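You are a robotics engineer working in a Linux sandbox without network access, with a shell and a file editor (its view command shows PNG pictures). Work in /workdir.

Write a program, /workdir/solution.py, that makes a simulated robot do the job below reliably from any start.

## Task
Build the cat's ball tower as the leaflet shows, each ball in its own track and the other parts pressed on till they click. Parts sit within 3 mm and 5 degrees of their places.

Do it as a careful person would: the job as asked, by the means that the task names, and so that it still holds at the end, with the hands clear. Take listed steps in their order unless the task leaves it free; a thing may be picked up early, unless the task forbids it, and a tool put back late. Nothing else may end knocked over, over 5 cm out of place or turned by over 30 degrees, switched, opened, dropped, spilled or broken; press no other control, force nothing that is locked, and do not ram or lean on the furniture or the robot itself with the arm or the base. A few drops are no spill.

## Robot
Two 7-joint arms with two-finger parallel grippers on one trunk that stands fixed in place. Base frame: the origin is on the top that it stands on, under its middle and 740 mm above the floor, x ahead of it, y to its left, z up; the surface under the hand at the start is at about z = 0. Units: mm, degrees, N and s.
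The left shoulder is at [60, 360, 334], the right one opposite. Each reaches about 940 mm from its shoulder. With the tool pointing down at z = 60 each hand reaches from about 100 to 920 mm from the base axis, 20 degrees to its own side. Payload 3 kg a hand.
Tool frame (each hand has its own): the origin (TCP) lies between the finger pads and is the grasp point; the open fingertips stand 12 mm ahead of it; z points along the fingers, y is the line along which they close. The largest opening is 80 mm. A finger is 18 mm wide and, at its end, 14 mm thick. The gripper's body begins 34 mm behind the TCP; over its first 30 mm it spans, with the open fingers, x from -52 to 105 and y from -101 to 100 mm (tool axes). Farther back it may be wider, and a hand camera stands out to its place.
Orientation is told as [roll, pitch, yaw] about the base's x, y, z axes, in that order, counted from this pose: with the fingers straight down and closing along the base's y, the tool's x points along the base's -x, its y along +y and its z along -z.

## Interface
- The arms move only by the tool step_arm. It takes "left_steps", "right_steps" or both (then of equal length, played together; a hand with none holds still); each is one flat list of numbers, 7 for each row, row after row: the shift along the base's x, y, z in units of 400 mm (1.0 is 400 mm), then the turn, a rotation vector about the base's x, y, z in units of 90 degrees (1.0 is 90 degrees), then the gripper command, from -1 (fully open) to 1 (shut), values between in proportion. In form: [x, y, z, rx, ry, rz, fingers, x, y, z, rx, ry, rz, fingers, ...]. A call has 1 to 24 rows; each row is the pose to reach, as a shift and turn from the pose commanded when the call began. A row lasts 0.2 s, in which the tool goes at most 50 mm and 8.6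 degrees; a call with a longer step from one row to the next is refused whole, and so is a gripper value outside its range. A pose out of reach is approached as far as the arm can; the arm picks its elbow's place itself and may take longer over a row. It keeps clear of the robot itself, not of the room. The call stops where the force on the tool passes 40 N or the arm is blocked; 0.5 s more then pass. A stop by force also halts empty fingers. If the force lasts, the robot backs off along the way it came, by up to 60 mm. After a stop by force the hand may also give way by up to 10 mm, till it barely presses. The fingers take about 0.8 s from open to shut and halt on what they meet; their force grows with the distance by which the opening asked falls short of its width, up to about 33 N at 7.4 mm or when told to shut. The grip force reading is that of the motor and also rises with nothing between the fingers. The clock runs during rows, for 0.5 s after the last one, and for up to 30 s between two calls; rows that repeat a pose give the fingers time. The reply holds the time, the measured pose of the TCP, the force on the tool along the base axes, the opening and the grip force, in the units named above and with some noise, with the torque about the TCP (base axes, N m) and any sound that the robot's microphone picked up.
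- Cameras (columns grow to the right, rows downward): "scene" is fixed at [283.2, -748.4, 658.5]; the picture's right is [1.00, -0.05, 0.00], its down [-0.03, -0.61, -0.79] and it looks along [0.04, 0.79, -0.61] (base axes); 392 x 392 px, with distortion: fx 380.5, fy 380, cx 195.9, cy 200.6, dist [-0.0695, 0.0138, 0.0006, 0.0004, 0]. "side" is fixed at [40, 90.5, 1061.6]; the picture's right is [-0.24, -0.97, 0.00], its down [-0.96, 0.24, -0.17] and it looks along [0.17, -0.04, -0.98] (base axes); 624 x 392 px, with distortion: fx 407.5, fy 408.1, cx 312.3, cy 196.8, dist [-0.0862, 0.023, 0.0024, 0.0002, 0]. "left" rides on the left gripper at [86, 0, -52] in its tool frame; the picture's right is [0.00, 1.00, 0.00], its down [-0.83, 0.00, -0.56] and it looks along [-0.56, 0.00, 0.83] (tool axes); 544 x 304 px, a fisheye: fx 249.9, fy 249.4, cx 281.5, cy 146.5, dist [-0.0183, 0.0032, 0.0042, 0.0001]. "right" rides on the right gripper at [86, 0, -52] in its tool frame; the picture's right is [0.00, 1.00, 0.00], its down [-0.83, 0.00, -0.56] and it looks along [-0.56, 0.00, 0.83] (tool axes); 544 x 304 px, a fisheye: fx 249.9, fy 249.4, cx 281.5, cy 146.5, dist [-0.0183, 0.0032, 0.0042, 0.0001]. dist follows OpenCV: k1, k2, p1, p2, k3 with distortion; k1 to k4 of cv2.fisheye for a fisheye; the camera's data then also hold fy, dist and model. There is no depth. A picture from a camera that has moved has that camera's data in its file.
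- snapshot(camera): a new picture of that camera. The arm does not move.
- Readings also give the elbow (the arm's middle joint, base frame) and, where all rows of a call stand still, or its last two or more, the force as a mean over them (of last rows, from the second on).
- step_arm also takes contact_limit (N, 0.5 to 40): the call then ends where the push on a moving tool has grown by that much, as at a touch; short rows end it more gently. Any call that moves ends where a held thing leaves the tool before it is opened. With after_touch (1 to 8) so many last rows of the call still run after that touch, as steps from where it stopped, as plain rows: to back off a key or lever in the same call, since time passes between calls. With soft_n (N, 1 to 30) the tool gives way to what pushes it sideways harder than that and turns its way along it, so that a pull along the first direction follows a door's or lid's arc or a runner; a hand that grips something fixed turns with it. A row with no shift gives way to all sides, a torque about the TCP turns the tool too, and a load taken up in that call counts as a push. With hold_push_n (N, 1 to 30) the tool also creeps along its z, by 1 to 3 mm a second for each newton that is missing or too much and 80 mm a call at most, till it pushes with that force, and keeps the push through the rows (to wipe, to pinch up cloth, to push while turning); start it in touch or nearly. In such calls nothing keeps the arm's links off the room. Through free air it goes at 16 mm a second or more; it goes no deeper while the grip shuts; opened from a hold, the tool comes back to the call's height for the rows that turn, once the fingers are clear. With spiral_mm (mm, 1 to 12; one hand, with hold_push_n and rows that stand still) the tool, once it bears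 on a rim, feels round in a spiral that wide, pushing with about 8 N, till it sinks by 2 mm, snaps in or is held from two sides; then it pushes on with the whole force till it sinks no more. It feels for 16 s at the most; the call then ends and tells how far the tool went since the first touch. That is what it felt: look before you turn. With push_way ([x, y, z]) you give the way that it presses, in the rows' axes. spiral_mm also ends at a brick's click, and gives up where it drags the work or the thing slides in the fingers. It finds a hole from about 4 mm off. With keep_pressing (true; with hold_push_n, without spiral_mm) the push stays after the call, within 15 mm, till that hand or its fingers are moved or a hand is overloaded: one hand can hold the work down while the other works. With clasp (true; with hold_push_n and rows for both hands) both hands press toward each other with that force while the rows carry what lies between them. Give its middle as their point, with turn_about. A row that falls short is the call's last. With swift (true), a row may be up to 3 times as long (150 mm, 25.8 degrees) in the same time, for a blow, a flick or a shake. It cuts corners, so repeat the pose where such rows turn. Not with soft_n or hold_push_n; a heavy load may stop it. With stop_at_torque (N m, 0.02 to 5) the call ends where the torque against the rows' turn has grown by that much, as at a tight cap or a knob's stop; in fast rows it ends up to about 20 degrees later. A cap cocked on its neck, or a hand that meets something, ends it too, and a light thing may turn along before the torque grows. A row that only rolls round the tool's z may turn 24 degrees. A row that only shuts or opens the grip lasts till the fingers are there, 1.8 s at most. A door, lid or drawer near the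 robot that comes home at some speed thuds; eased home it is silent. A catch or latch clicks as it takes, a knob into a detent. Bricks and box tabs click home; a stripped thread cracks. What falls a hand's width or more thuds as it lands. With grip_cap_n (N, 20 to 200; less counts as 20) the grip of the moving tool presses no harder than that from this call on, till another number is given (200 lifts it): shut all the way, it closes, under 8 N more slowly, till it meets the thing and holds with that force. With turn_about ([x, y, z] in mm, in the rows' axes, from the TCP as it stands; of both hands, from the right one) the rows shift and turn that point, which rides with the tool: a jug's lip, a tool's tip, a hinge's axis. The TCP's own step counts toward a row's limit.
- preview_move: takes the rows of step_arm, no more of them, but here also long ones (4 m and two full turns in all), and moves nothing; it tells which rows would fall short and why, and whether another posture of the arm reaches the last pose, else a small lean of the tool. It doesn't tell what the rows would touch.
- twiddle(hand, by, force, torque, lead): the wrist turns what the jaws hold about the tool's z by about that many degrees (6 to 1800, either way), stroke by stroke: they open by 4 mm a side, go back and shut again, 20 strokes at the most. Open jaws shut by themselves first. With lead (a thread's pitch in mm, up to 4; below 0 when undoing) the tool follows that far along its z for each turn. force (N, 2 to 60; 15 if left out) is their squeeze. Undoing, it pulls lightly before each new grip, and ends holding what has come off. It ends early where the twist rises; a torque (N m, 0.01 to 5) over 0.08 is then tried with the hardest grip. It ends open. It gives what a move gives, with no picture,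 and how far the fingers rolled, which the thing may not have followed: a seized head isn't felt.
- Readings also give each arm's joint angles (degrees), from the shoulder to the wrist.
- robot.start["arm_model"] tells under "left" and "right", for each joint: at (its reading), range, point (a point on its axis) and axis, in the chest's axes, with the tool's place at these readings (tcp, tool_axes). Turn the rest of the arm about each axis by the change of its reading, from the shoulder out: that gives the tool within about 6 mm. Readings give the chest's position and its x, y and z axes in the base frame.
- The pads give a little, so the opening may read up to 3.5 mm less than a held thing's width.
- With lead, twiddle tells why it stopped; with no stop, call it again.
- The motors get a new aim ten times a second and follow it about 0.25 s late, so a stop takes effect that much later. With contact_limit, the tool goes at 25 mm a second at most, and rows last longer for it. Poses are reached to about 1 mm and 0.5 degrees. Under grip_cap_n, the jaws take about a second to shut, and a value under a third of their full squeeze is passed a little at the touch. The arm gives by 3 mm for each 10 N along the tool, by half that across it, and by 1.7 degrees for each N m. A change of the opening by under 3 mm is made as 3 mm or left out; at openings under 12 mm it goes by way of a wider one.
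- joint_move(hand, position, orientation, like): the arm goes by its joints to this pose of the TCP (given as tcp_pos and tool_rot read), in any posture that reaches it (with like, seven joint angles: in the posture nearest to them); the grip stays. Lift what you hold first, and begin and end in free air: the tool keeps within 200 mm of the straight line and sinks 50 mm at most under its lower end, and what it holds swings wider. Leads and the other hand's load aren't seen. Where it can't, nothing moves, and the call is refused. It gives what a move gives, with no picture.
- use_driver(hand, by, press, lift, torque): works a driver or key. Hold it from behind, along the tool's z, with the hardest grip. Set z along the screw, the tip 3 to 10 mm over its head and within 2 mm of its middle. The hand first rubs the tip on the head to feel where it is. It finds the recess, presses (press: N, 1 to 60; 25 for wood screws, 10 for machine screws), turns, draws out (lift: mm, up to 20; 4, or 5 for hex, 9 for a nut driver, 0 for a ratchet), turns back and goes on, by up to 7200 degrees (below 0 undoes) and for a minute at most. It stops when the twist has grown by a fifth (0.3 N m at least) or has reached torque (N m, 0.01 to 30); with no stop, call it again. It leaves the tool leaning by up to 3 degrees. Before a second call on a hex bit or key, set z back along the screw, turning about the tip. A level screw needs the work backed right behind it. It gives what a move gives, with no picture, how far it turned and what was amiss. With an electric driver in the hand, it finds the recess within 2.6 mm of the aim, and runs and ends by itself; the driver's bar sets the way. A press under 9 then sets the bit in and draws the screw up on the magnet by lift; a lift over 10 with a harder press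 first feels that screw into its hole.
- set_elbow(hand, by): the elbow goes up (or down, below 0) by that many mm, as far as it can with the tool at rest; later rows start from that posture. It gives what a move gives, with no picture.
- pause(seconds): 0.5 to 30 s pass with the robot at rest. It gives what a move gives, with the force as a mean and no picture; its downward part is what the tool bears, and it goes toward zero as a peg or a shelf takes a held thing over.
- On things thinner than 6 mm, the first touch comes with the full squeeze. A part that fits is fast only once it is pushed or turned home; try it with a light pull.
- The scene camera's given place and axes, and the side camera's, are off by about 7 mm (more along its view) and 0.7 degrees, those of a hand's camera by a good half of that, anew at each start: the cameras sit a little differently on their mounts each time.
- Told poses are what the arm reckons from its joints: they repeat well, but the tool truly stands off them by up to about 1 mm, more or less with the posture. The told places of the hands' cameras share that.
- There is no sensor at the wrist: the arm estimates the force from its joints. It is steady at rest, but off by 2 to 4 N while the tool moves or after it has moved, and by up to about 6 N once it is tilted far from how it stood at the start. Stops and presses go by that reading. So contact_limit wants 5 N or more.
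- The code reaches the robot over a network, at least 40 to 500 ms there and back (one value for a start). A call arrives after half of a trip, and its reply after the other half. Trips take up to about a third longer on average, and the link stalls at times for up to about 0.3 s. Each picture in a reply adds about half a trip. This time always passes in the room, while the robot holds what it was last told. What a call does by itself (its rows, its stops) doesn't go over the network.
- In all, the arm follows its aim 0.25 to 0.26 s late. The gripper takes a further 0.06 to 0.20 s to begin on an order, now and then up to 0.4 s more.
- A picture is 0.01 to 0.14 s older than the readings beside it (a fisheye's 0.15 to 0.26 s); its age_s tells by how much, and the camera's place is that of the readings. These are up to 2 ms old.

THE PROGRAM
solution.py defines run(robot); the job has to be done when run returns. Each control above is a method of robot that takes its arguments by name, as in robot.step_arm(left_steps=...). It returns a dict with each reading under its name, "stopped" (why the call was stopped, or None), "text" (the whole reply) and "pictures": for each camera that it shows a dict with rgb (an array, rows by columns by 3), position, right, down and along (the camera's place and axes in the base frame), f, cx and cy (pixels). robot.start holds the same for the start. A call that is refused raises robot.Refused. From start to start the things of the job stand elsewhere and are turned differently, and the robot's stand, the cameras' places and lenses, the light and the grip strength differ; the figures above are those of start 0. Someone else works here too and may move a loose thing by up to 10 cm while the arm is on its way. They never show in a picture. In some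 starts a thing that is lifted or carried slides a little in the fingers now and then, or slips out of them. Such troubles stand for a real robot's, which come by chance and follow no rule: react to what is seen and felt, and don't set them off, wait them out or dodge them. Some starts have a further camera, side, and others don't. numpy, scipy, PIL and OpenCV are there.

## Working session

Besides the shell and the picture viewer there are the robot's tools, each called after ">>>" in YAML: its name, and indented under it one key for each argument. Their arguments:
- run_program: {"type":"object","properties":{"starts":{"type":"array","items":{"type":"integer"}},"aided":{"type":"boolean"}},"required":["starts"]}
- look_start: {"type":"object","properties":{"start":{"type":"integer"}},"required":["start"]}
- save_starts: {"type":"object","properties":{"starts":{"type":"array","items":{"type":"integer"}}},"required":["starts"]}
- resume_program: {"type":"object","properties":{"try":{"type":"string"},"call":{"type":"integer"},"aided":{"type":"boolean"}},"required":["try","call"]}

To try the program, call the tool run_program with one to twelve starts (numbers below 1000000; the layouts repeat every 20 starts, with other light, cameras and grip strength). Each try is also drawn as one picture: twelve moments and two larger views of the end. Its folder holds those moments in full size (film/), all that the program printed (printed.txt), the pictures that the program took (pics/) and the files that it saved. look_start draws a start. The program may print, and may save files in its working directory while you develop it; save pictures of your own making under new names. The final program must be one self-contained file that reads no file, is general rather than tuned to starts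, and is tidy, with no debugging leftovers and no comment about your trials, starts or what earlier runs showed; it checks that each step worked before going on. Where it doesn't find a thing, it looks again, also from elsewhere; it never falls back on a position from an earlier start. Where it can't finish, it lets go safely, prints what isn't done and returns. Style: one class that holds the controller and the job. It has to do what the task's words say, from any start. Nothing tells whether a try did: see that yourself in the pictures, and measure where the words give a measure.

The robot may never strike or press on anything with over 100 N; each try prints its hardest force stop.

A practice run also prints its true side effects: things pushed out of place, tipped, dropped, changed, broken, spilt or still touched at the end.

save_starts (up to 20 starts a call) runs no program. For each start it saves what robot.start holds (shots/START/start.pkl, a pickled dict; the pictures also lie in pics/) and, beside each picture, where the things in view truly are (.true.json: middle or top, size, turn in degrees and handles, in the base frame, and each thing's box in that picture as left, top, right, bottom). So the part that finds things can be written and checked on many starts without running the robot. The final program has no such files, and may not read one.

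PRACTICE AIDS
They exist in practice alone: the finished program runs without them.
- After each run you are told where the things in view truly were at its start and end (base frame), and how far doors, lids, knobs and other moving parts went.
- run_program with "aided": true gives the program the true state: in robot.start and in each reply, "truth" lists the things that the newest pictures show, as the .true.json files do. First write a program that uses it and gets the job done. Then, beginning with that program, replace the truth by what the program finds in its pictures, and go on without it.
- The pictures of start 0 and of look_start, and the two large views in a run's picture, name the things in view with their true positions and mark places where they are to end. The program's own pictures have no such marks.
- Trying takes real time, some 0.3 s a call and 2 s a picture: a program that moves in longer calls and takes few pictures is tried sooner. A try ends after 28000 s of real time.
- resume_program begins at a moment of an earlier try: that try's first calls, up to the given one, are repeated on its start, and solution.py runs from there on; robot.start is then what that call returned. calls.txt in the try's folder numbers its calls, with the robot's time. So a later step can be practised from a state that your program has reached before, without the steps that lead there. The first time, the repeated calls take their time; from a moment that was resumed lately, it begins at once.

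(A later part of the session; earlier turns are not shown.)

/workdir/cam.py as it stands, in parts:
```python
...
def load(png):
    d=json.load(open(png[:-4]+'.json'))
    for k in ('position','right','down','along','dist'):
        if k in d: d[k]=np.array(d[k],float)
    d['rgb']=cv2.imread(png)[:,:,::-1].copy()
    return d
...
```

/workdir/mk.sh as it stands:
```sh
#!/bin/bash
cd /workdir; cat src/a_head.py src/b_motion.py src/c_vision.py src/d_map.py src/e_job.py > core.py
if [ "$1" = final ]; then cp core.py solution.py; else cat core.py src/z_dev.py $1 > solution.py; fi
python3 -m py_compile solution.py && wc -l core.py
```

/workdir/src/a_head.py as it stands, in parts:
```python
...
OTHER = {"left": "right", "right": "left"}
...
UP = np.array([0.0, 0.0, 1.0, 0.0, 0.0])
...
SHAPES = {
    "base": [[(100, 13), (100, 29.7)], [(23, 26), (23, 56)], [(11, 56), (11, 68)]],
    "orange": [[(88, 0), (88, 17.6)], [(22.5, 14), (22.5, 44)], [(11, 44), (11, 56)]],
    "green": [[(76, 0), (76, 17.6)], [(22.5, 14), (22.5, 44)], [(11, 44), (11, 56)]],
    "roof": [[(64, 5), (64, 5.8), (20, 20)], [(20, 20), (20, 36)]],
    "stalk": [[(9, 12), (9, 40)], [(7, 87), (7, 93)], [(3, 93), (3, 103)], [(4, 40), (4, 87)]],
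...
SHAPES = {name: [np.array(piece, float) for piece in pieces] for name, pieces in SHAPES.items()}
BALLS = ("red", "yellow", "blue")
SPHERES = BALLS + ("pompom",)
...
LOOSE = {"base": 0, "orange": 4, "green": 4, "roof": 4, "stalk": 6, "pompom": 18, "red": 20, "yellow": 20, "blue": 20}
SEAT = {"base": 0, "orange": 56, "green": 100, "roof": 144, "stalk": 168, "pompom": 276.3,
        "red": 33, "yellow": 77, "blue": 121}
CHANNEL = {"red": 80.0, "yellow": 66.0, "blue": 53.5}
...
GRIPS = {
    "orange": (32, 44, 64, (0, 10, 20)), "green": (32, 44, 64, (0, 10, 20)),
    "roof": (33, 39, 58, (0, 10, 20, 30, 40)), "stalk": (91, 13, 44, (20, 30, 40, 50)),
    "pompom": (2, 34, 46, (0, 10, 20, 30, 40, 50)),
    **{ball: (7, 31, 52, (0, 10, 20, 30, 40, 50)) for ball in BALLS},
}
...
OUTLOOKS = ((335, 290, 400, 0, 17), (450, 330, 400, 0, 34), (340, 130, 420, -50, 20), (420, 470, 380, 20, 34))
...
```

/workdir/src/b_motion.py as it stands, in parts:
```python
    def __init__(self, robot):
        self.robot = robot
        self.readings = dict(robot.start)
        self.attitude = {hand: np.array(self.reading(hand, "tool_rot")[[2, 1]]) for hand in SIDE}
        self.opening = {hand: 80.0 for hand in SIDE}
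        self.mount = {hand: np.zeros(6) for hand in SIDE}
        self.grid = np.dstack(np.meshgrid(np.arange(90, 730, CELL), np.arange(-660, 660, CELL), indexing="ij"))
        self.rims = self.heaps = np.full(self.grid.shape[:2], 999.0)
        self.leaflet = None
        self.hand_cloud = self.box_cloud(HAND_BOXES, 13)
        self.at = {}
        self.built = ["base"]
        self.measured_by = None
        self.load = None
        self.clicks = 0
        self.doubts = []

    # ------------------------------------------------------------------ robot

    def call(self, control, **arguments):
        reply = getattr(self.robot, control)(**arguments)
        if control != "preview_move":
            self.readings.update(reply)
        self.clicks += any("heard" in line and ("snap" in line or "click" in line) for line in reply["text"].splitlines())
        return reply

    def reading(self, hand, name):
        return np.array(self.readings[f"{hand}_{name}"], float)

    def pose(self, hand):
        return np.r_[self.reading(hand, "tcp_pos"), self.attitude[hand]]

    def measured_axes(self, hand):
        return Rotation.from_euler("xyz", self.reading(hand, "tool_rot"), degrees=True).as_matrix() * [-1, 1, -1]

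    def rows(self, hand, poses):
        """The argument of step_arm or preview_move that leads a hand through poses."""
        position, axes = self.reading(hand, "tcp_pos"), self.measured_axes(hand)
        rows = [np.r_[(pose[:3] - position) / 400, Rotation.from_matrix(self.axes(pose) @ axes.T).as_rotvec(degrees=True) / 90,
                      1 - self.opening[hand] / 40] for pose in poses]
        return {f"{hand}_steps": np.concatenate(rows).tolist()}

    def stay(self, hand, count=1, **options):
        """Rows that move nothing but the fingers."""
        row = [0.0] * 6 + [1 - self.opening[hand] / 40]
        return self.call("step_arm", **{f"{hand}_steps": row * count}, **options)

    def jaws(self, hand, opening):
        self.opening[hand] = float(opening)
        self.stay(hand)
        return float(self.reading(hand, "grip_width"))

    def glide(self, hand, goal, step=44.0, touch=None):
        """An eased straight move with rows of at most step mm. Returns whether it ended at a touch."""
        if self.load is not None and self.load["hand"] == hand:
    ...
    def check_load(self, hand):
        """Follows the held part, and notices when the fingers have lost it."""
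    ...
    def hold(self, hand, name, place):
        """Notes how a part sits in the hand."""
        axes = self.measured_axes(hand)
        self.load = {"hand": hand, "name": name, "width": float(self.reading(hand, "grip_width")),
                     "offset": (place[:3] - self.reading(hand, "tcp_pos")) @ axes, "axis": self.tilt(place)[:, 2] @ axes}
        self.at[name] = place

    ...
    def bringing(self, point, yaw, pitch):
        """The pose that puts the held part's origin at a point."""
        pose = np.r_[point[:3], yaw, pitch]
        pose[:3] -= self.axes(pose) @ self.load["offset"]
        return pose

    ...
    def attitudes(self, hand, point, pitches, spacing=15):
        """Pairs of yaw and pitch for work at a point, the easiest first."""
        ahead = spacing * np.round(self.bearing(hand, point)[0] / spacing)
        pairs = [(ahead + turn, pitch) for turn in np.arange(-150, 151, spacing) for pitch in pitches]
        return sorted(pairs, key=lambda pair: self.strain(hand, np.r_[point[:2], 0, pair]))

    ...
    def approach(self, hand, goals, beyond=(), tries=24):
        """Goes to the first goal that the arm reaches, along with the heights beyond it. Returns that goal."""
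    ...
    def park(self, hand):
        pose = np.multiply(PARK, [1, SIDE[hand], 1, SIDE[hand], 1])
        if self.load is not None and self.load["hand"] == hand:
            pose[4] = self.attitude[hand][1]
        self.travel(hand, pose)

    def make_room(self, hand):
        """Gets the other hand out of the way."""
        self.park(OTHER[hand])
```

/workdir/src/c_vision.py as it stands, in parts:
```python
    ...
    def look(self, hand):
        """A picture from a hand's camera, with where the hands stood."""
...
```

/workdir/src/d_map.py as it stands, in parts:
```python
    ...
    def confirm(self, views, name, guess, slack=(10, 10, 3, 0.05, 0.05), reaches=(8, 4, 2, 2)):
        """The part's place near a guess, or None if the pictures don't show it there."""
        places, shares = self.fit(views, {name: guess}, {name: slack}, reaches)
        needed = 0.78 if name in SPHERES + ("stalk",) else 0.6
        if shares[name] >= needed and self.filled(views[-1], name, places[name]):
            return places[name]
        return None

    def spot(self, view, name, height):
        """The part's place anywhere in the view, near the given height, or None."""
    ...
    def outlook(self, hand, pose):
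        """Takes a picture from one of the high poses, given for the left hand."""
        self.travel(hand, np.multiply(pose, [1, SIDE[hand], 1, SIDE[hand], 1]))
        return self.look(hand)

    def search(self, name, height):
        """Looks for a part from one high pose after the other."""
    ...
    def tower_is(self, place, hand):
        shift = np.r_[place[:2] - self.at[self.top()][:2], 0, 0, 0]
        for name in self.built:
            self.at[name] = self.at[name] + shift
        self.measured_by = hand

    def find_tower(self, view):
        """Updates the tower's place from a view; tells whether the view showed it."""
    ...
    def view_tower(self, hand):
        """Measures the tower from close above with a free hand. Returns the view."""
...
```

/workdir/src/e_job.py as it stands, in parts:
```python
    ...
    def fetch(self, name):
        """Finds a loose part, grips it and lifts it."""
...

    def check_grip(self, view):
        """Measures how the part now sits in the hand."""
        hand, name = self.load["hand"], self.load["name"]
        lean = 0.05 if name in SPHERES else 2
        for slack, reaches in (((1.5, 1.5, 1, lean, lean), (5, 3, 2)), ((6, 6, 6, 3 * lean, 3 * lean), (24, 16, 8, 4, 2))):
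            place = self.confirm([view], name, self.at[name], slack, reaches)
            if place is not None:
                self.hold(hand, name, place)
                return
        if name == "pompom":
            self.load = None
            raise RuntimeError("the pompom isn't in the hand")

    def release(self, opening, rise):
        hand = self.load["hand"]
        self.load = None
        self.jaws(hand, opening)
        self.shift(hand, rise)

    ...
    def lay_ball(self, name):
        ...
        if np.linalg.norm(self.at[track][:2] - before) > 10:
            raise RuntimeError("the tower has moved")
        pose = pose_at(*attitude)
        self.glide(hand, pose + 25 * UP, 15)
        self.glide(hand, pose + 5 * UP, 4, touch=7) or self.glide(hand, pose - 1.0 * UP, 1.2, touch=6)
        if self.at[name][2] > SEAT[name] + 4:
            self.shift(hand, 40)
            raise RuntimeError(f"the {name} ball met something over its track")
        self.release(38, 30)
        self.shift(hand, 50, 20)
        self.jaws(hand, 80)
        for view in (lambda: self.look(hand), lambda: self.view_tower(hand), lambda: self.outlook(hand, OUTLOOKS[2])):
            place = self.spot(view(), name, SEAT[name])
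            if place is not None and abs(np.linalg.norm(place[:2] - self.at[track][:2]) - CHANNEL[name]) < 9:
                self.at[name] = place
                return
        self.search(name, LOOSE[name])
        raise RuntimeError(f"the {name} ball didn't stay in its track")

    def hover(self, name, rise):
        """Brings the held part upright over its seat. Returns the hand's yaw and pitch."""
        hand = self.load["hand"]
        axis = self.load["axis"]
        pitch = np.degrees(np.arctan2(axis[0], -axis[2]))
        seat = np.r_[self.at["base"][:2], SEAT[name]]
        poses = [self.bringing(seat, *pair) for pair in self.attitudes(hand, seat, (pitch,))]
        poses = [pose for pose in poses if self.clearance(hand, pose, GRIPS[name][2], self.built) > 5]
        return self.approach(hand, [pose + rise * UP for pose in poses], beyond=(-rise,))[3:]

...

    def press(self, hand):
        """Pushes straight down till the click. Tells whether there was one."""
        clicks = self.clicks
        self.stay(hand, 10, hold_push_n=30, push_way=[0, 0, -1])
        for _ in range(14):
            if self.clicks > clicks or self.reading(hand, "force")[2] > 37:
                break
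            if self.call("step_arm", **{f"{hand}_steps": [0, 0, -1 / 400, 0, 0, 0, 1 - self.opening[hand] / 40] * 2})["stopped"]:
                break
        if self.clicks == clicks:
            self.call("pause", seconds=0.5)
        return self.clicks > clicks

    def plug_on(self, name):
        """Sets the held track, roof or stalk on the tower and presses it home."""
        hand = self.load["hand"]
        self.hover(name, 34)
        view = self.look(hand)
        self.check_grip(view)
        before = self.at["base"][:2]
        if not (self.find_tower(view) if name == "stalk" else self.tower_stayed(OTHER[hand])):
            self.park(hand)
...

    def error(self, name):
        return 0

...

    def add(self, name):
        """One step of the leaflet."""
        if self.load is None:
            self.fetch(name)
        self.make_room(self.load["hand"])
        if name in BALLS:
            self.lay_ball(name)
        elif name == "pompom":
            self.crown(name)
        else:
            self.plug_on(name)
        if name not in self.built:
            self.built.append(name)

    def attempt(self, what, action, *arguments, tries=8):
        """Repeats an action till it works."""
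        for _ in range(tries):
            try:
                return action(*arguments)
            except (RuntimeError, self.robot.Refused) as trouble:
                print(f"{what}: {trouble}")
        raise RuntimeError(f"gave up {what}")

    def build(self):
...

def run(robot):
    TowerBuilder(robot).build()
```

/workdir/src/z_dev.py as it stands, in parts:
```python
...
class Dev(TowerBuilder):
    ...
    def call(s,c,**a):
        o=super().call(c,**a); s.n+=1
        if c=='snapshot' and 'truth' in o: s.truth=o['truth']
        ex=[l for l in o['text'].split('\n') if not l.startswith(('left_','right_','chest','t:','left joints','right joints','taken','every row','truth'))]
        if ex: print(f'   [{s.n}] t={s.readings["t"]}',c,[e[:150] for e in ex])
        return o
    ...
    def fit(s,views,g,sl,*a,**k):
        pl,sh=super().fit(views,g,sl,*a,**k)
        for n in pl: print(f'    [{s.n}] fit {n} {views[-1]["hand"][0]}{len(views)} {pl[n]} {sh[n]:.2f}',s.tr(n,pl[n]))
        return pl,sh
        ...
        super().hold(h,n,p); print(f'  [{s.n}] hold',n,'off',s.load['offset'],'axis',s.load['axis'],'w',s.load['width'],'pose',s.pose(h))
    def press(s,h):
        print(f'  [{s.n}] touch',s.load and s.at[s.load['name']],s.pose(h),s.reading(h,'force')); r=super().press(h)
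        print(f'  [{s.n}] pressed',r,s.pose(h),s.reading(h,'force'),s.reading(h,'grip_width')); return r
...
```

```bash
cd /workdir && grep -v " 0\.[0-5][0-9] err" runs/019_start7/printed.txt | head -52 | cut -c1-190
```

```text
    [8] fit base l1 [369.69  16.54  -1.29   0.    -0.01] 0.99 err [-0.31  6.54 -1.29] tilt 0
    [8] fit base r1 [366.57  18.21   2.64   0.01   0.01] 0.90 err [-3.43  8.21  2.64] tilt 0
    [8] fit red l1 [289.94 284.65  20.05   0.    -0.  ] 1.00 err [ 0.94  4.65 -1.95] tilt 0
    [8] fit red r1 [285.45 295.09  20.25  -0.     0.  ] 1.00 err [-3.55 15.09 -1.75] tilt 0
    [8] fit orange l1 [444.98 291.79   3.42   0.     0.  ] 0.95 err [ 0.98  4.79 -0.58] tilt 0
    [8] fit orange r1 [441.36 300.37   5.15   0.     0.01] 1.00 err [-2.64 13.37  1.15] tilt 0
    [8] fit yellow l1 [287.9  209.56  20.06  -0.     0.  ] 1.00 err [ 0.9   4.56 -1.94] tilt 0
    [8] fit yellow r1 [283.32 219.66  21.05   0.     0.  ] 1.00 err [-3.68 14.66 -0.95] tilt 0
    [8] fit green l1 [ 463.41 -345.76    3.74   -0.      0.01] 0.74 err [-2.59 15.24 -0.26] tilt 0
    [8] fit green r1 [ 462.97 -355.76    3.99   -0.     -0.  ] 0.92 err [-3.03  5.24 -0.01] tilt 0
    [8] fit blue l1 [291.8  360.17  20.01  -0.    -0.  ] 1.00 err [ 1.8   5.17 -1.99] tilt 0
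    [8] fit blue r1 [287.14 373.19  20.12   0.     0.  ] 1.00 err [-2.86 18.19 -1.88] tilt 0
    [8] fit roof l1 [ 319.95 -257.01    4.11    0.01   -0.  ] 1.00 err [-0.05 11.99  0.11] tilt 0
    [8] fit roof r1 [ 316.75 -263.31    5.73    0.      0.  ] 1.00 err [-3.25  5.69  1.73] tilt 0
    [8] fit stalk r1 [ 297.99 -397.04    6.35   -0.01    0.02] 0.97 err [-3.01  3.96 -0.15] tilt 0
    [8] fit pompom l1 [ 461.14 -127.19   18.64   -0.     -0.  ] 0.83 err [-1.86  9.81  2.64] tilt 0
    [8] fit pompom r1 [ 460.75 -130.49   18.28    0.     -0.  ] 1.00 err [-2.25  6.51  2.28] tilt 0
    [13] fit base r1 [373.32  15.51   5.13   0.05   0.  ] 0.99 err [3.32 5.51 5.13] tilt 0
    [16] fit base r1 [364.25   8.26   5.42  -0.    -0.  ] 1.00 err [-5.75 -1.74  5.42] tilt 0
    [16] fit base r3 [370.07  10.31   0.02   0.05   0.01] 0.91 err [0.07 0.31 0.02] tilt 0
    [21] fit base l1 [368.01  12.07   0.5    0.09   0.03] 1.00 err [-1.99  2.07  0.5 ] tilt 0
    [24] fit base l1 [372.5    9.27   0.47   0.06   0.  ] 1.00 err [ 2.5  -0.73  0.47] tilt 0
    [24] fit base l3 [369.6   10.     0.01   0.03   0.02] 0.96 err [-0.4  -0.    0.01] tilt 0
mount {'left': array([-0.46, -0.47, -0.51,  0.12, -0.5 , -0.34]), 'right': array([-4.88, -2.75,  6.03, -0.63, -0.09, -0.05])} leaflet (array([1., 0.]), array([-0.,  1.]), np.float64(588.0), 
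== [24] t=38.9 add red
    [28] fit red l1 [289.24 279.76  20.67  -0.    -0.  ] 1.00 err [ 0.24 -0.24 -1.33] tilt 0
    [30] fit red l2 [289.16 279.88  21.52   0.    -0.  ] 1.00 err [ 0.16 -0.12 -0.48] tilt 0
  [34] hold red off [ 0.13 -0.    7.28] axis [ 0.35 -0.   -0.94] w 30.4 pose [291.8 280.1  28.3   0.   20. ]
    [39] fit red l1 [300.33  48.98 118.77   0.     0.  ] 0.98 err [ 0.33 -0.02 -0.23] tilt 20
  [39] hold red off [0.21 0.17 7.03] axis [-0.    0.01 -1.  ] w 30.4 pose [300.4  48.7 125.8 -30.    0. ]
    [39] fit base l1 [370.09  10.32  -0.22   0.07   0.  ] 0.97 err [ 0.09  0.32 -0.22] tilt 0
   [42] t=66.0 step_arm ["stopped in row 7 (left hand): the force on the tool changed by as much as was asked; the commanded pose now lies on the row's line, as far along as th"]
    [47] fit red l1 [299.74  50.51  34.54  -0.    -0.  ] 1.00 err [-1.26  0.51  1.54] tilt 20
== [47] t=72.9 add orange
    [51] fit orange l1 [443.3  287.02   4.38   0.01   0.02] 0.89 err [-0.7   0.02  0.38] tilt 0
    [53] fit orange l2 [443.47 286.87   4.6    0.02   0.03] 0.89 err [-0.53 -0.13  0.6 ] tilt 0
  [57] hold orange off [-0.33 -0.   31.8 ] axis [ 0.  0. -1.] w 43.7 pose [443.3 287.1  36.4   0.    0. ]
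    [62] fit orange l1 [370.23  10.66  89.42  -0.17  -0.45] 0.77 err [0.23 0.66 0.42] tilt 0
  [62] hold orange off [-0.62  0.27 31.68] axis [ 0.02 -0.   -1.  ] w 44.1 pose [369.8   10.6  121.1  -30.     0.27]
    [63] fit base r1 [369.74  11.52   0.14   0.02   0.02] 0.91 err [-0.26  1.52  0.14] tilt 0
   [67] t=100.9 step_arm ["stopped in row 11 (left hand): the force on the tool changed by as much as was asked; the commanded pose now lies on the row's line, as far along as t"]
  [67] touch [370.17  10.29  58.52   0.24  -0.34] [369.8   10.    90.2  -30.     0.98] [-0.3  0.1  0.2]
   [68] t=103.5 step_arm ['heard: snap']
  [68] pressed True [369.6   10.3   88.4  -30.     0.98] [-6.5  9.7 28.7] 44.1
adding the orange part: the left arm fell short
== [70] t=108.1 add orange
    [75] fit orange l1 [369.45  10.81  55.67   0.    -0.  ] 0.95 err [-0.55  0.81 -0.33] tilt 0
    [78] fit orange l1 [379.15 -14.56  17.7    0.     0.  ] 0.97 err [  9.15 -24.56 -38.3 ] tilt 0
    [78] fit orange l1 [378.74 -13.46  19.15   0.     0.  ] 0.95 err [  8.74 -23.46 -36.85] tilt 0
    [83] fit orange r1 [384.26  47.18  14.07   0.     0.01] 0.90 err [ 14.26  37.18 -41.93] tilt 0
    [83] fit orange r1 [382.74  43.39  17.14   0.     0.01] 0.92 err [ 12.74  33.39 -38.86] tilt 0
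    [83] fit orange r1 [384.31  46.85  14.3    0.     0.01] 0.86 err [ 14.31  36.85 -41.7 ] tilt 0
```

```bash
cd /workdir && python3 - <<'EOF'
s=open('src/e_job.py').read()
a=s.index("    def check_grip("); b=s.index("    def release(")
s=s[:a]+'''    def check_grip(self, view):
        """Measures how the part now sits in the hand."""
        hand, name = self.load["hand"], self.load["name"]
        place = self.confirm([view], name, self.at[name], (1.5, 1.5, 1, 0.05, 0.05), (5, 3, 2))
        if place is None or np.linalg.norm(place[:3] - self.at[name][:3]) > 1.5:
            lean = 0.05 if name in SPHERES else 5
            slid = self.confirm([view], name, self.at[name], (6, 6, 6, lean, lean), (24, 16, 8, 4, 2))
            place = place if slid is None else slid
        if place is not None:
            self.hold(hand, name, place)
        elif name == "pompom":
            self.load = None
            raise RuntimeError("the pompom isn't in the hand")

'''+s[b:]
a=s.index("        self.release(38, 30)"); b=s.index("    def hover(")
s=s[:a]+'''        self.release(38, 30)
        self.shift(hand, 50, 20)

'''+s[b:]
a=s.index("    def press("); b=s.index("    def plug_on(")
s=s[:a]+'''    def press(self, hand, name):
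        """Pushes straight down till the part clicks, then eases off."""
        def nudge(rise):
            return self.call("step_arm", **{f"{hand}_steps": [0, 0, rise / 400, 0, 0, 0, 1 - self.opening[hand] / 40] * 2})

        if self.clicks == 0:
            self.stay(hand, 10, hold_push_n=14 if name == "pompom" else 26, push_way=[0, 0, -1])
        for _ in range(14):
            if self.clicks or self.reading(hand, "force")[2] > 35 or nudge(-1.5)["stopped"]:
                break
        for _ in range(3):
            if self.reading(hand, "force")[2] > 5:
                nudge(0.3 * self.reading(hand, "force")[2])

    def press_top(self, hand, name):
        """Presses a part that lies on its seat home with the shut fingertips."""
        top = np.r_[self.at[name][:2], SEAT[name] + max(piece[-1, 1] for piece in SHAPES[name]) + 12]
        self.jaws(hand, 0)
        pairs = [(self.attitude[hand][0], 0)] + self.attitudes(hand, top, (0,))
        above = self.approach(hand, [np.r_[top, pair] + 32 * UP for pair in pairs], beyond=(-32,))
        if self.glide(hand, above - 18 * UP, 4, touch=7) or self.glide(hand, above - 36 * UP, 1.5, touch=7):
            if self.pose(hand)[2] < top[2] + 8:
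                self.press(hand, name)
        self.shift(hand, 30, 8)

'''+s[b:]
a=s.index("        clicks = self.clicks\n        for rise, step in ((22, 4)"); b=s.index("    def error(")
s=s[:a]+'''        self.clicks = 0
        for rise, step in ((22, 4), (17, 2), (14, 1.5), (-1.5, 1.5)):
            if self.glide(hand, seat + rise * UP, step, touch=7):
                break
        if self.at[name][2] > SEAT[name] + 6:
            self.stay(hand, 2, hold_push_n=10, push_way=[0, 0, -1], spiral_mm=5)
            self.check_load(hand)
        if not SEAT[name] - 4 < self.at[name][2] < SEAT[name] + 6:
            self.shift(hand, 30)
            self.park(hand)
            self.view_tower(OTHER[hand])
            raise RuntimeError(f"the {name} part didn't find its seat")
        self.press(hand, name)
        self.at[name] = np.r_[self.at["base"][:2], SEAT[name], 0, 0]
        self.release(GRIPS[name][2] - 6, 36)
        self.shift(hand, 70, 20)

    def crown(self, name):
        """Slips the lightly held pompom over the stalk's tip and presses it on with the fingertips."""
        hand = self.load["hand"]
        attitude = self.hover(name, 45)
        view = self.look(hand)
        self.check_grip(view)
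        if not self.find_tower(view):
            raise RuntimeError("the tower isn't to be seen")
        tip = self.confirm([view], "stalk", self.at["stalk"], (1, 1, 0.2, 0.05, 0.05), (4, 2, 2))
        tip = self.at["stalk"] if tip is None else tip
        seat = self.bringing(np.r_[tip[:2], SEAT[name]], *attitude) + self.error(name)
        self.clicks = 0
        for rise, step in ((22, 6), (16, 2), (13, 1.5), (2, 1.0)):
            self.glide(hand, seat + rise * UP, step)
        self.look(hand)
        self.release(52, 50)
        self.press_top(hand, name)
        self.shift(hand, 30, 20)

    def near_seat(self, name):
        """Whether the part was last known to be about where it belongs."""
        if name not in self.at:
            return False
        radius = np.linalg.norm(self.at[name][:2] - self.at["base"][:2])
        return abs(radius - CHANNEL.get(name, 0)) < 9 and abs(self.at[name][2] - SEAT[name]) < 7

    def check_seat(self, hand, name):
        """Looks whether the part is in its place, and presses it again if it hasn't clicked."""
        self.jaws(hand, 80)
        for take in (lambda: self.look(hand), lambda: self.view_tower(hand), lambda: self.outlook(hand, OUTLOOKS[2])):
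            view = take()
            place = self.spot(view, name, SEAT[name])
            if place is not None:
                self.at[name] = place
                if self.near_seat(name):
                    break
        else:
            self.search(name, LOOSE[name])
            raise RuntimeError(f"the {name} part isn't in its place")
        if name not in BALLS:
            for _ in range(2):
                if not self.clicks:
                    self.press_top(hand, name)
            if not self.clicks:
                self.doubts.append(f"No click was heard from the {name} part.")
            self.at[name][2:] = SEAT[name], 0, 0
        self.built.append(name)
        if name == self.top():
            self.at["base"][:2] = self.at[name][:2]
            self.measured_by = hand

'''+s[b:]
a=s.index("    def add("); b=s.index("    def attempt(")
s=s[:a]+'''    def add(self, name):
        """One step of the leaflet."""
        if self.load is None and not self.near_seat(name):
            self.fetch(name)
        if self.load is not None:
            self.worker = self.load["hand"]
            self.make_room(self.worker)
            (self.lay_ball if name in BALLS else self.crown if name == "pompom" else self.plug_on)(name)
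        self.check_seat(self.worker, name)

'''+s[b:]
s=s.replace('''        if name == self.top():
            self.at["base"][:2] = self.at[name][:2]
            self.measured_by = hand
''','''        if name == self.top():
            self.tower_is(self.at[name], hand)
''')
open('src/e_job.py','w').write(s)
s=open('src/d_map.py').read()
s=s.replace('''        shift = np.r_[place[:2] - self.at[self.top()][:2], 0, 0, 0]
        for name in self.built:
            self.at[name] = self.at[name] + shift
''','''        """Notes where a hand has seen the tower's axis."""
        shift = np.r_[place[:2] - self.at["base"][:2], 0, 0, 0]
        for name in self.built:
            self.at[name] = self.at[name] + shift if name in BALLS else np.r_[place[:2], SEAT[name], 0, 0]
''')
open('src/d_map.py','w').write(s)
s=open('src/b_motion.py').read()
s=s.replace("        self.load = None\n        self.clicks","        self.load = None\n        self.home = None\n        self.worker = \"left\"\n        self.clicks")
open('src/b_motion.py','w').write(s)
s=open('src/z_dev.py').read()
s=s.replace("def press(s,h):","def press(s,h,n):").replace("r=super().press(h)","super().press(h,n); r=s.clicks")
s=s.replace("for n in pl: print(","for n in pl: sh[n]>0.5 and s.n>10 and print(").replace("not l.startswith(('left_'","'as much as was asked' not in l and not l.startswith(('left_'")
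s=s.replace("def run(robot):\n    Dev(robot).build()","def run(robot):\n    Dev(robot).build(); print('\\n'.join(['.'*100]*22))")
open('src/z_dev.py','w').write(s)
EOF
sed -i "s/print('\\\\n'.join(\['.'\*100\]\*22))/print(' '*2500)/" src/z_dev.py; tail -2 src/z_dev.py; ./mk.sh
```

```text
def run(robot):
    Dev(robot).build(); print(' '*2500)
1073 core.py
```

>>> run_program:
  starts: [7]
  aided: true

```text
start 7: the program ran to its end; ended at 368 s after 248 calls; force stops 0; side effects: none; picture: runs/020_start7/film.png
truly, at the start (base frame, mm): cat tower base middle [370.0, 10.0, 34.0], turned -90.0 degrees; track ball middle [289.0, 280.0, 22.0], turned -91.0 degrees; track ball middle [287.0, 205.0, 22.0], turned -91.0 degrees; track ball middle [290.0, 355.0, 22.0], turned -91.0 degrees; middle ball track middle [444.0, 287.0, 32.0], turned -91.0 degrees; upper ball track middle [466.0, -361.0, 32.0], turned -92.0 degrees; tower roof middle [320.0, -269.0, 22.0], turned -92.0 degrees; spring stalk middle [301.0, -401.0, 58.0], turned -92.0 degrees; felt pompom middle [463.0, -137.0, 17.0], turned -146.0 degrees; first cat tower tray middle [393.0, 268.0, 6.0], turned -91.0 degrees; second cat tower tray middle [399.0, -319.0, 9.0], turned -92.0 degrees; cat tower leaflet middle [684.0, -27.0, 133.0], turned -90.0 degrees; blue t-shirt middle [399.0, 555.0, 39.0], its own corners (two of the hem, then the upper outer ends) [[403.0, 478.0, 7.0], [372.0, 561.0, 2.0], [499.0, 575.0, 1.0], [327.0, 499.0, 3.0]], the middle of its top edge [474.0, 616.0, 7.0], 15% lying open
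truly, at the end (base frame, mm): cat tower base middle [370.0, 10.0, 34.0], turned -90.0 degrees; track ball middle [301.0, 51.0, 33.0], turned -121.0 degrees; track ball middle [315.0, 41.0, 77.0], turned -106.0 degrees; track ball middle [324.0, 37.0, 121.0], turned -62.0 degrees; middle ball track middle [370.0, 10.0, 84.0], turned -121.0 degrees; upper ball track middle [370.0, 10.0, 128.0], turned -62.0 degrees; tower roof middle [370.0, 10.0, 162.0], turned -77.0 degrees; spring stalk middle [370.0, 10.0, 220.0], turned -62.0 degrees; felt pompom middle [370.0, 10.0, 277.0], turned -100.0 degrees; blue t-shirt middle [399.0, 555.0, 39.0], its own corners (two of the hem, then the upper outer ends) [[403.0, 478.0, 7.0], [372.0, 561.0, 2.0], [499.0, 575.0, 1.0], [327.0, 499.0, 3.0]], the middle of its top edge [474.0, 616.0, 7.0], 15% lying open; second cat tower tray middle [399.0, -319.0, 9.0], turned -92.0 degrees; first cat tower tray middle [393.0, 268.0, 6.0], turned -91.0 degrees
```

```bash
cd /workdir && sed -n '15,200p' runs/020_start7/printed.txt | cut -c1-150 | sed 's/  */ /g'
```

```text
 [47] fit red l1 [300.35 51.2 34.35 -0. -0. ] 1.00 err [-0.65 0.2 1.35] tilt 20
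== [47] t=72.9 add orange
 [51] fit orange l1 [443.9 287.17 4.3 0.01 0.02] 0.86 err [-0.1 0.17 0.3 ] tilt 0
 [53] fit orange l2 [443.78 287.11 4.59 0.03 0.04] 0.85 err [-0.22 0.11 0.59] tilt 0
 [57] hold orange off [-0.87 0. 32.22] axis [-0. -0. -1.] w 43.7 pose [442.8 287.5 36.8 0. 0. ]
 [62] fit orange l1 [370.79 10.42 89.45 0.1 0.06] 0.68 err [-0.21 0.42 0.45] tilt 0
 [62] hold orange off [-0.4 0.18 32.45] axis [-0. -0. -1.] w 44.1 pose [370.3 10.5 121.9 -30. -0.24]
 [63] fit base r1 [369.5 11.92 0.13 -0.01 -0. ] 0.91 err [-0.5 1.92 0.13] tilt 0
 [67] touch [370.43 9.99 57.55 0.05 -0.02] [369.9 10.1 90. -30. -0.2] [-0.1 -0.1 1.4]
 [68] t=103.3 step_arm ['heard: snap']
 [69] pressed 1 [369.5 10.2 88.9 -30. -0.2] [0.2 0.7 1.3] 44.1
 [74] fit orange l1 [369.89 10.27 55.48 -0. 0.01] 0.97 err [-0.11 0.27 -0.52] tilt 0
== [74] t=110.9 add yellow
 [78] fit yellow l1 [286.78 205.02 22.48 -0. 0. ] 1.00 err [-0.22 0.02 0.48] tilt 0
 [80] fit yellow l2 [286.52 205.15 23.3 0. 0. ] 1.00 err [-0.48 0.15 1.3 ] tilt 0
 [84] hold yellow off [ 1.35 -0. 6.83] axis [ 0.17 -0. -0.99] w 30.4 pose [288.9 204.4 29.8 -15. 10. ]
 [88] fit yellow l1 [313.09 43.14 161.41 0. 0. ] 0.94 err [0.09 0.14 1.41] tilt 10
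 [88] hold yellow off [0.91 0.33 7.19] axis [-0. 0. -1.] w 30.4 pose [313.7 42.4 168.6 -30. 0. ]
 [88] fit orange l1 [370.51 10.38 55.53 0.01 0.01] 0.89 err [ 0.51 0.38 -0.47] tilt 0
 [96] fit yellow l1 [312.59 42.97 78.85 0. 0. ] 1.00 err [-0.41 -0.03 1.85] tilt 9
== [96] t=140.7 add green
 [101] fit orange r1 [370.32 10.34 55.95 0.02 0.03] 0.92 err [ 0.32 0.34 -0.05] tilt 0
 [105] fit green r1 [ 465.57 -361.53 4.09 -0.01 -0.01] 0.93 err [-0.43 -0.53 0.09] tilt 0
 [107] fit green r2 [ 465.52 -361.26 4.04 -0.02 -0.01] 0.90 err [-0.48 -0.26 0.04] tilt 0
 [111] hold green off [ 0.18 0. 32.66] axis [ 0. 0. -1.] w 43.7 pose [ 465.7 -361.6 36.7 0. 0. ]
 [116] fit green r1 [370.04 10.06 134.66 -0.12 -0.34] 0.82 err [0.04 0.06 0.66] tilt 0
 [116] hold green off [ 0.67 0.27 32.34] axis [ 0. 0. -1.] w 44.1 pose [370.6 10.2 167. 30. 0.01]
 [117] fit orange l1 [369.88 10.91 55.95 0.01 -0.01] 0.98 err [-0.12 0.91 -0.05] tilt 0
 [121] touch [369.83 10.07 102.36 -0.1 0.01] [370.6 10.2 134.7 30. 0.04] [-4.3 -0.8 2.9]
 [122] t=180.0 step_arm ['heard: snap']
 [124] pressed 1 [370.3 10. 133. 30. 0.04] [-5.9 1.1 -1.2] 44.1
 [129] fit green r1 [370.19 9.98 99.89 0.02 0. ] 1.00 err [ 0.19 -0.02 -0.11] tilt 0
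== [129] t=188.8 add blue
 [135] fit blue l1 [290.7 353.87 20.46 -0. -0. ] 1.00 err [ 0.7 -1.13 -1.54] tilt 0
 [137] fit blue l2 [290.74 354.08 20.76 0. -0. ] 1.00 err [ 0.74 -0.92 -1.24] tilt 0
 [141] hold blue off [0.09 0. 6.46] axis [ 0.5 -0. -0.86] w 30.4 pose [292.4 351.2 26.3 -60. 30. ]
 [145] fit blue l1 [323.66 37.49 206.73 0. 0. ] 0.96 err [ 0.66 -0.51 -0.27] tilt 30
 [145] hold blue off [0.99 0. 5.97] axis [-0. -0. -1.] w 30.4 pose [324.5 37. 212.7 -30. 0. ]
 [145] fit green l1 [370.82 10.19 99.78 0.03 0. ] 0.95 err [ 0.82 0.19 -0.22] tilt 0
 [153] fit blue l1 [324.49 37.51 122.26 0. 0. ] 1.00 err [-0.51 -0.49 1.26] tilt 30
== [153] t=223.8 add roof
 [158] fit green r1 [370.23 10.31 100. 0.02 -0. ] 0.99 err [0.23 0.31 0. ] tilt 0
 [162] fit roof r1 [ 320.33 -268.83 3.92 -0. -0.01] 1.00 err [ 0.33 0.17 -0.08] tilt 0
 [164] fit roof r2 [ 320.21 -268.87 3.58 0. -0.05] 1.00 err [ 0.21 0.13 -0.42] tilt 0
 [168] hold roof off [-6.15 -0. 32.34] axis [ 0.18 -0. -0.98] w 37.8 pose [ 320. -268.9 36.5 15. 10. ]
 [173] fit roof r1 [369.9 10.79 177.33 0.29 -0.15] 0.67 err [-1.1 -0.21 -0.67] tilt 0
 [173] hold roof off [-5.51 0.25 32.61] axis [ 0.18 -0. -0.98] w 37.8 pose [370.3 10.8 210.4 30. 10.45]
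 [174] fit green l1 [370.2 9.81 99.98 0.01 0. ] 0.96 err [ 0.2 -0.19 -0.02] tilt 0
 [179] t=262.9 step_arm ['the right tool went since the first touch: [0.5, -1.1, 1.0]', 'stopped in row 2 (right hand): it sank and bears again, or 
 [179] touch [370.05 9.53 145.74 1.06 0.29] [370.7 9.1 178.8 30. 10.48] [-6.7 3.3 2.2]
 [180] t=265.5 step_arm ['heard: snap']
 [181] pressed 1 [370.2 9.9 176.8 30. 10.48] [-5.6 2.5 2.7] 37.8
 [186] fit roof r1 [370.06 10.13 144.09 0.01 -0.01] 0.99 err [0.06 0.13 0.09] tilt 0
== [186] t=273.3 add stalk
 [190] fit stalk r1 [ 298.51 -401.46 9.02 -0.02 0.04] 0.95 err [-2.49 -0.46 2.52] tilt 0
 [192] fit stalk r2 [ 300.03 -401.37 5.68 -0.05 0.05] 0.92 err [-0.97 -0.37 -0.82] tilt 0
 [196] hold stalk off [-31.32 -0. 85.14] axis [ 0.34 0. -0.94] w 12.5 pose [ 299.4 -401.3 96.4 0. 20. ]
 [200] fit stalk r1 [372.41 10.98 200.59 -0.05 -0.33] 0.93 err [ 0.41 0.98 -1.91] tilt 1
 [200] fit stalk r1 [371.82 10.41 203.51 0.7 -1.76] 0.98 err [-0.18 0.41 1.01] tilt 1
 [200] hold stalk off [-31.96 0.04 83.19] axis [ 0.36 0. -0.93] w 12.5 pose [369.8 9.2 292.6 30. 19.75]
 [200] fit roof r1 [370.27 10.47 144.08 0. -0. ] 0.99 err [0.27 0.47 0.08] tilt 0
 [204] touch [371.07 11.07 170.88 -0.1 -0.37] [371.2 11.1 260. 30. 21.37] [-2.6 2. 2.6]
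 [205] t=304.0 step_arm ['heard: snap']
 [206] pressed 1 [370.5 10.4 258.1 30. 21.37] [-3.6 -0.5 4.7] 12.5
 [211] fit stalk r1 [370.9 10.92 164.98 0.01 -0.01] 1.00 err [ 0.9 0.92 -3.52] tilt 0
== [211] t=311.7 add pompom
 [216] fit pompom r1 [ 462.55 -136.83 17.85 -0. -0. ] 1.00 err [-0.45 0.17 1.85] tilt 0
 [218] fit pompom r2 [ 462.58 -136.8 17.16 -0. -0. ] 1.00 err [-0.42 0.2 1.16] tilt 0
 [222] t=327.9 step_arm ['stopped in row 1 (right hand): the held thing left the tool; the commanded pose is now the measured one']
 [222] hold pompom off [-0.55 0. 1.87] axis [ 0.35 -0.01 -0.94] w 33.9 pose [ 462.8 -136.5 19.1 -15. 20. ]
 [227] fit pompom r1 [370.7 10.35 320.35 0.15 0.31] 0.90 err [-0.3 0.35 0.35] tilt 0
 [227] hold pompom off [-1.58 0.03 2.88] axis [ 0.35 -0.01 -0.94] w 33.9 pose [370.3 10.1 323.6 30. 20.3]
 [227] fit roof r1 [370.45 10.35 144.06 -0. -0. ] 1.00 err [0.45 0.35 0.06] tilt 0
 [227] fit stalk r1 [370.26 10.29 167.89 0.03 -0.04] 0.99 err [ 0.26 0.29 -0.61] tilt 0
 [239] touch None [370.9 11.2 308. 30. 0. ] [-3.4 0.4 3.8]
 [240] t=357.9 step_arm ['heard: snap']
 [242] pressed 1 [370.3 11. 307.5 30. 0. ] [-2.3 -1. 0.9] 0.0
 [246] fit pompom r1 [370.04 9.73 276.95 0.14 0.31] 0.97 err [ 0.04 -0.27 0.95] tilt 0
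The tower is built.
 
```

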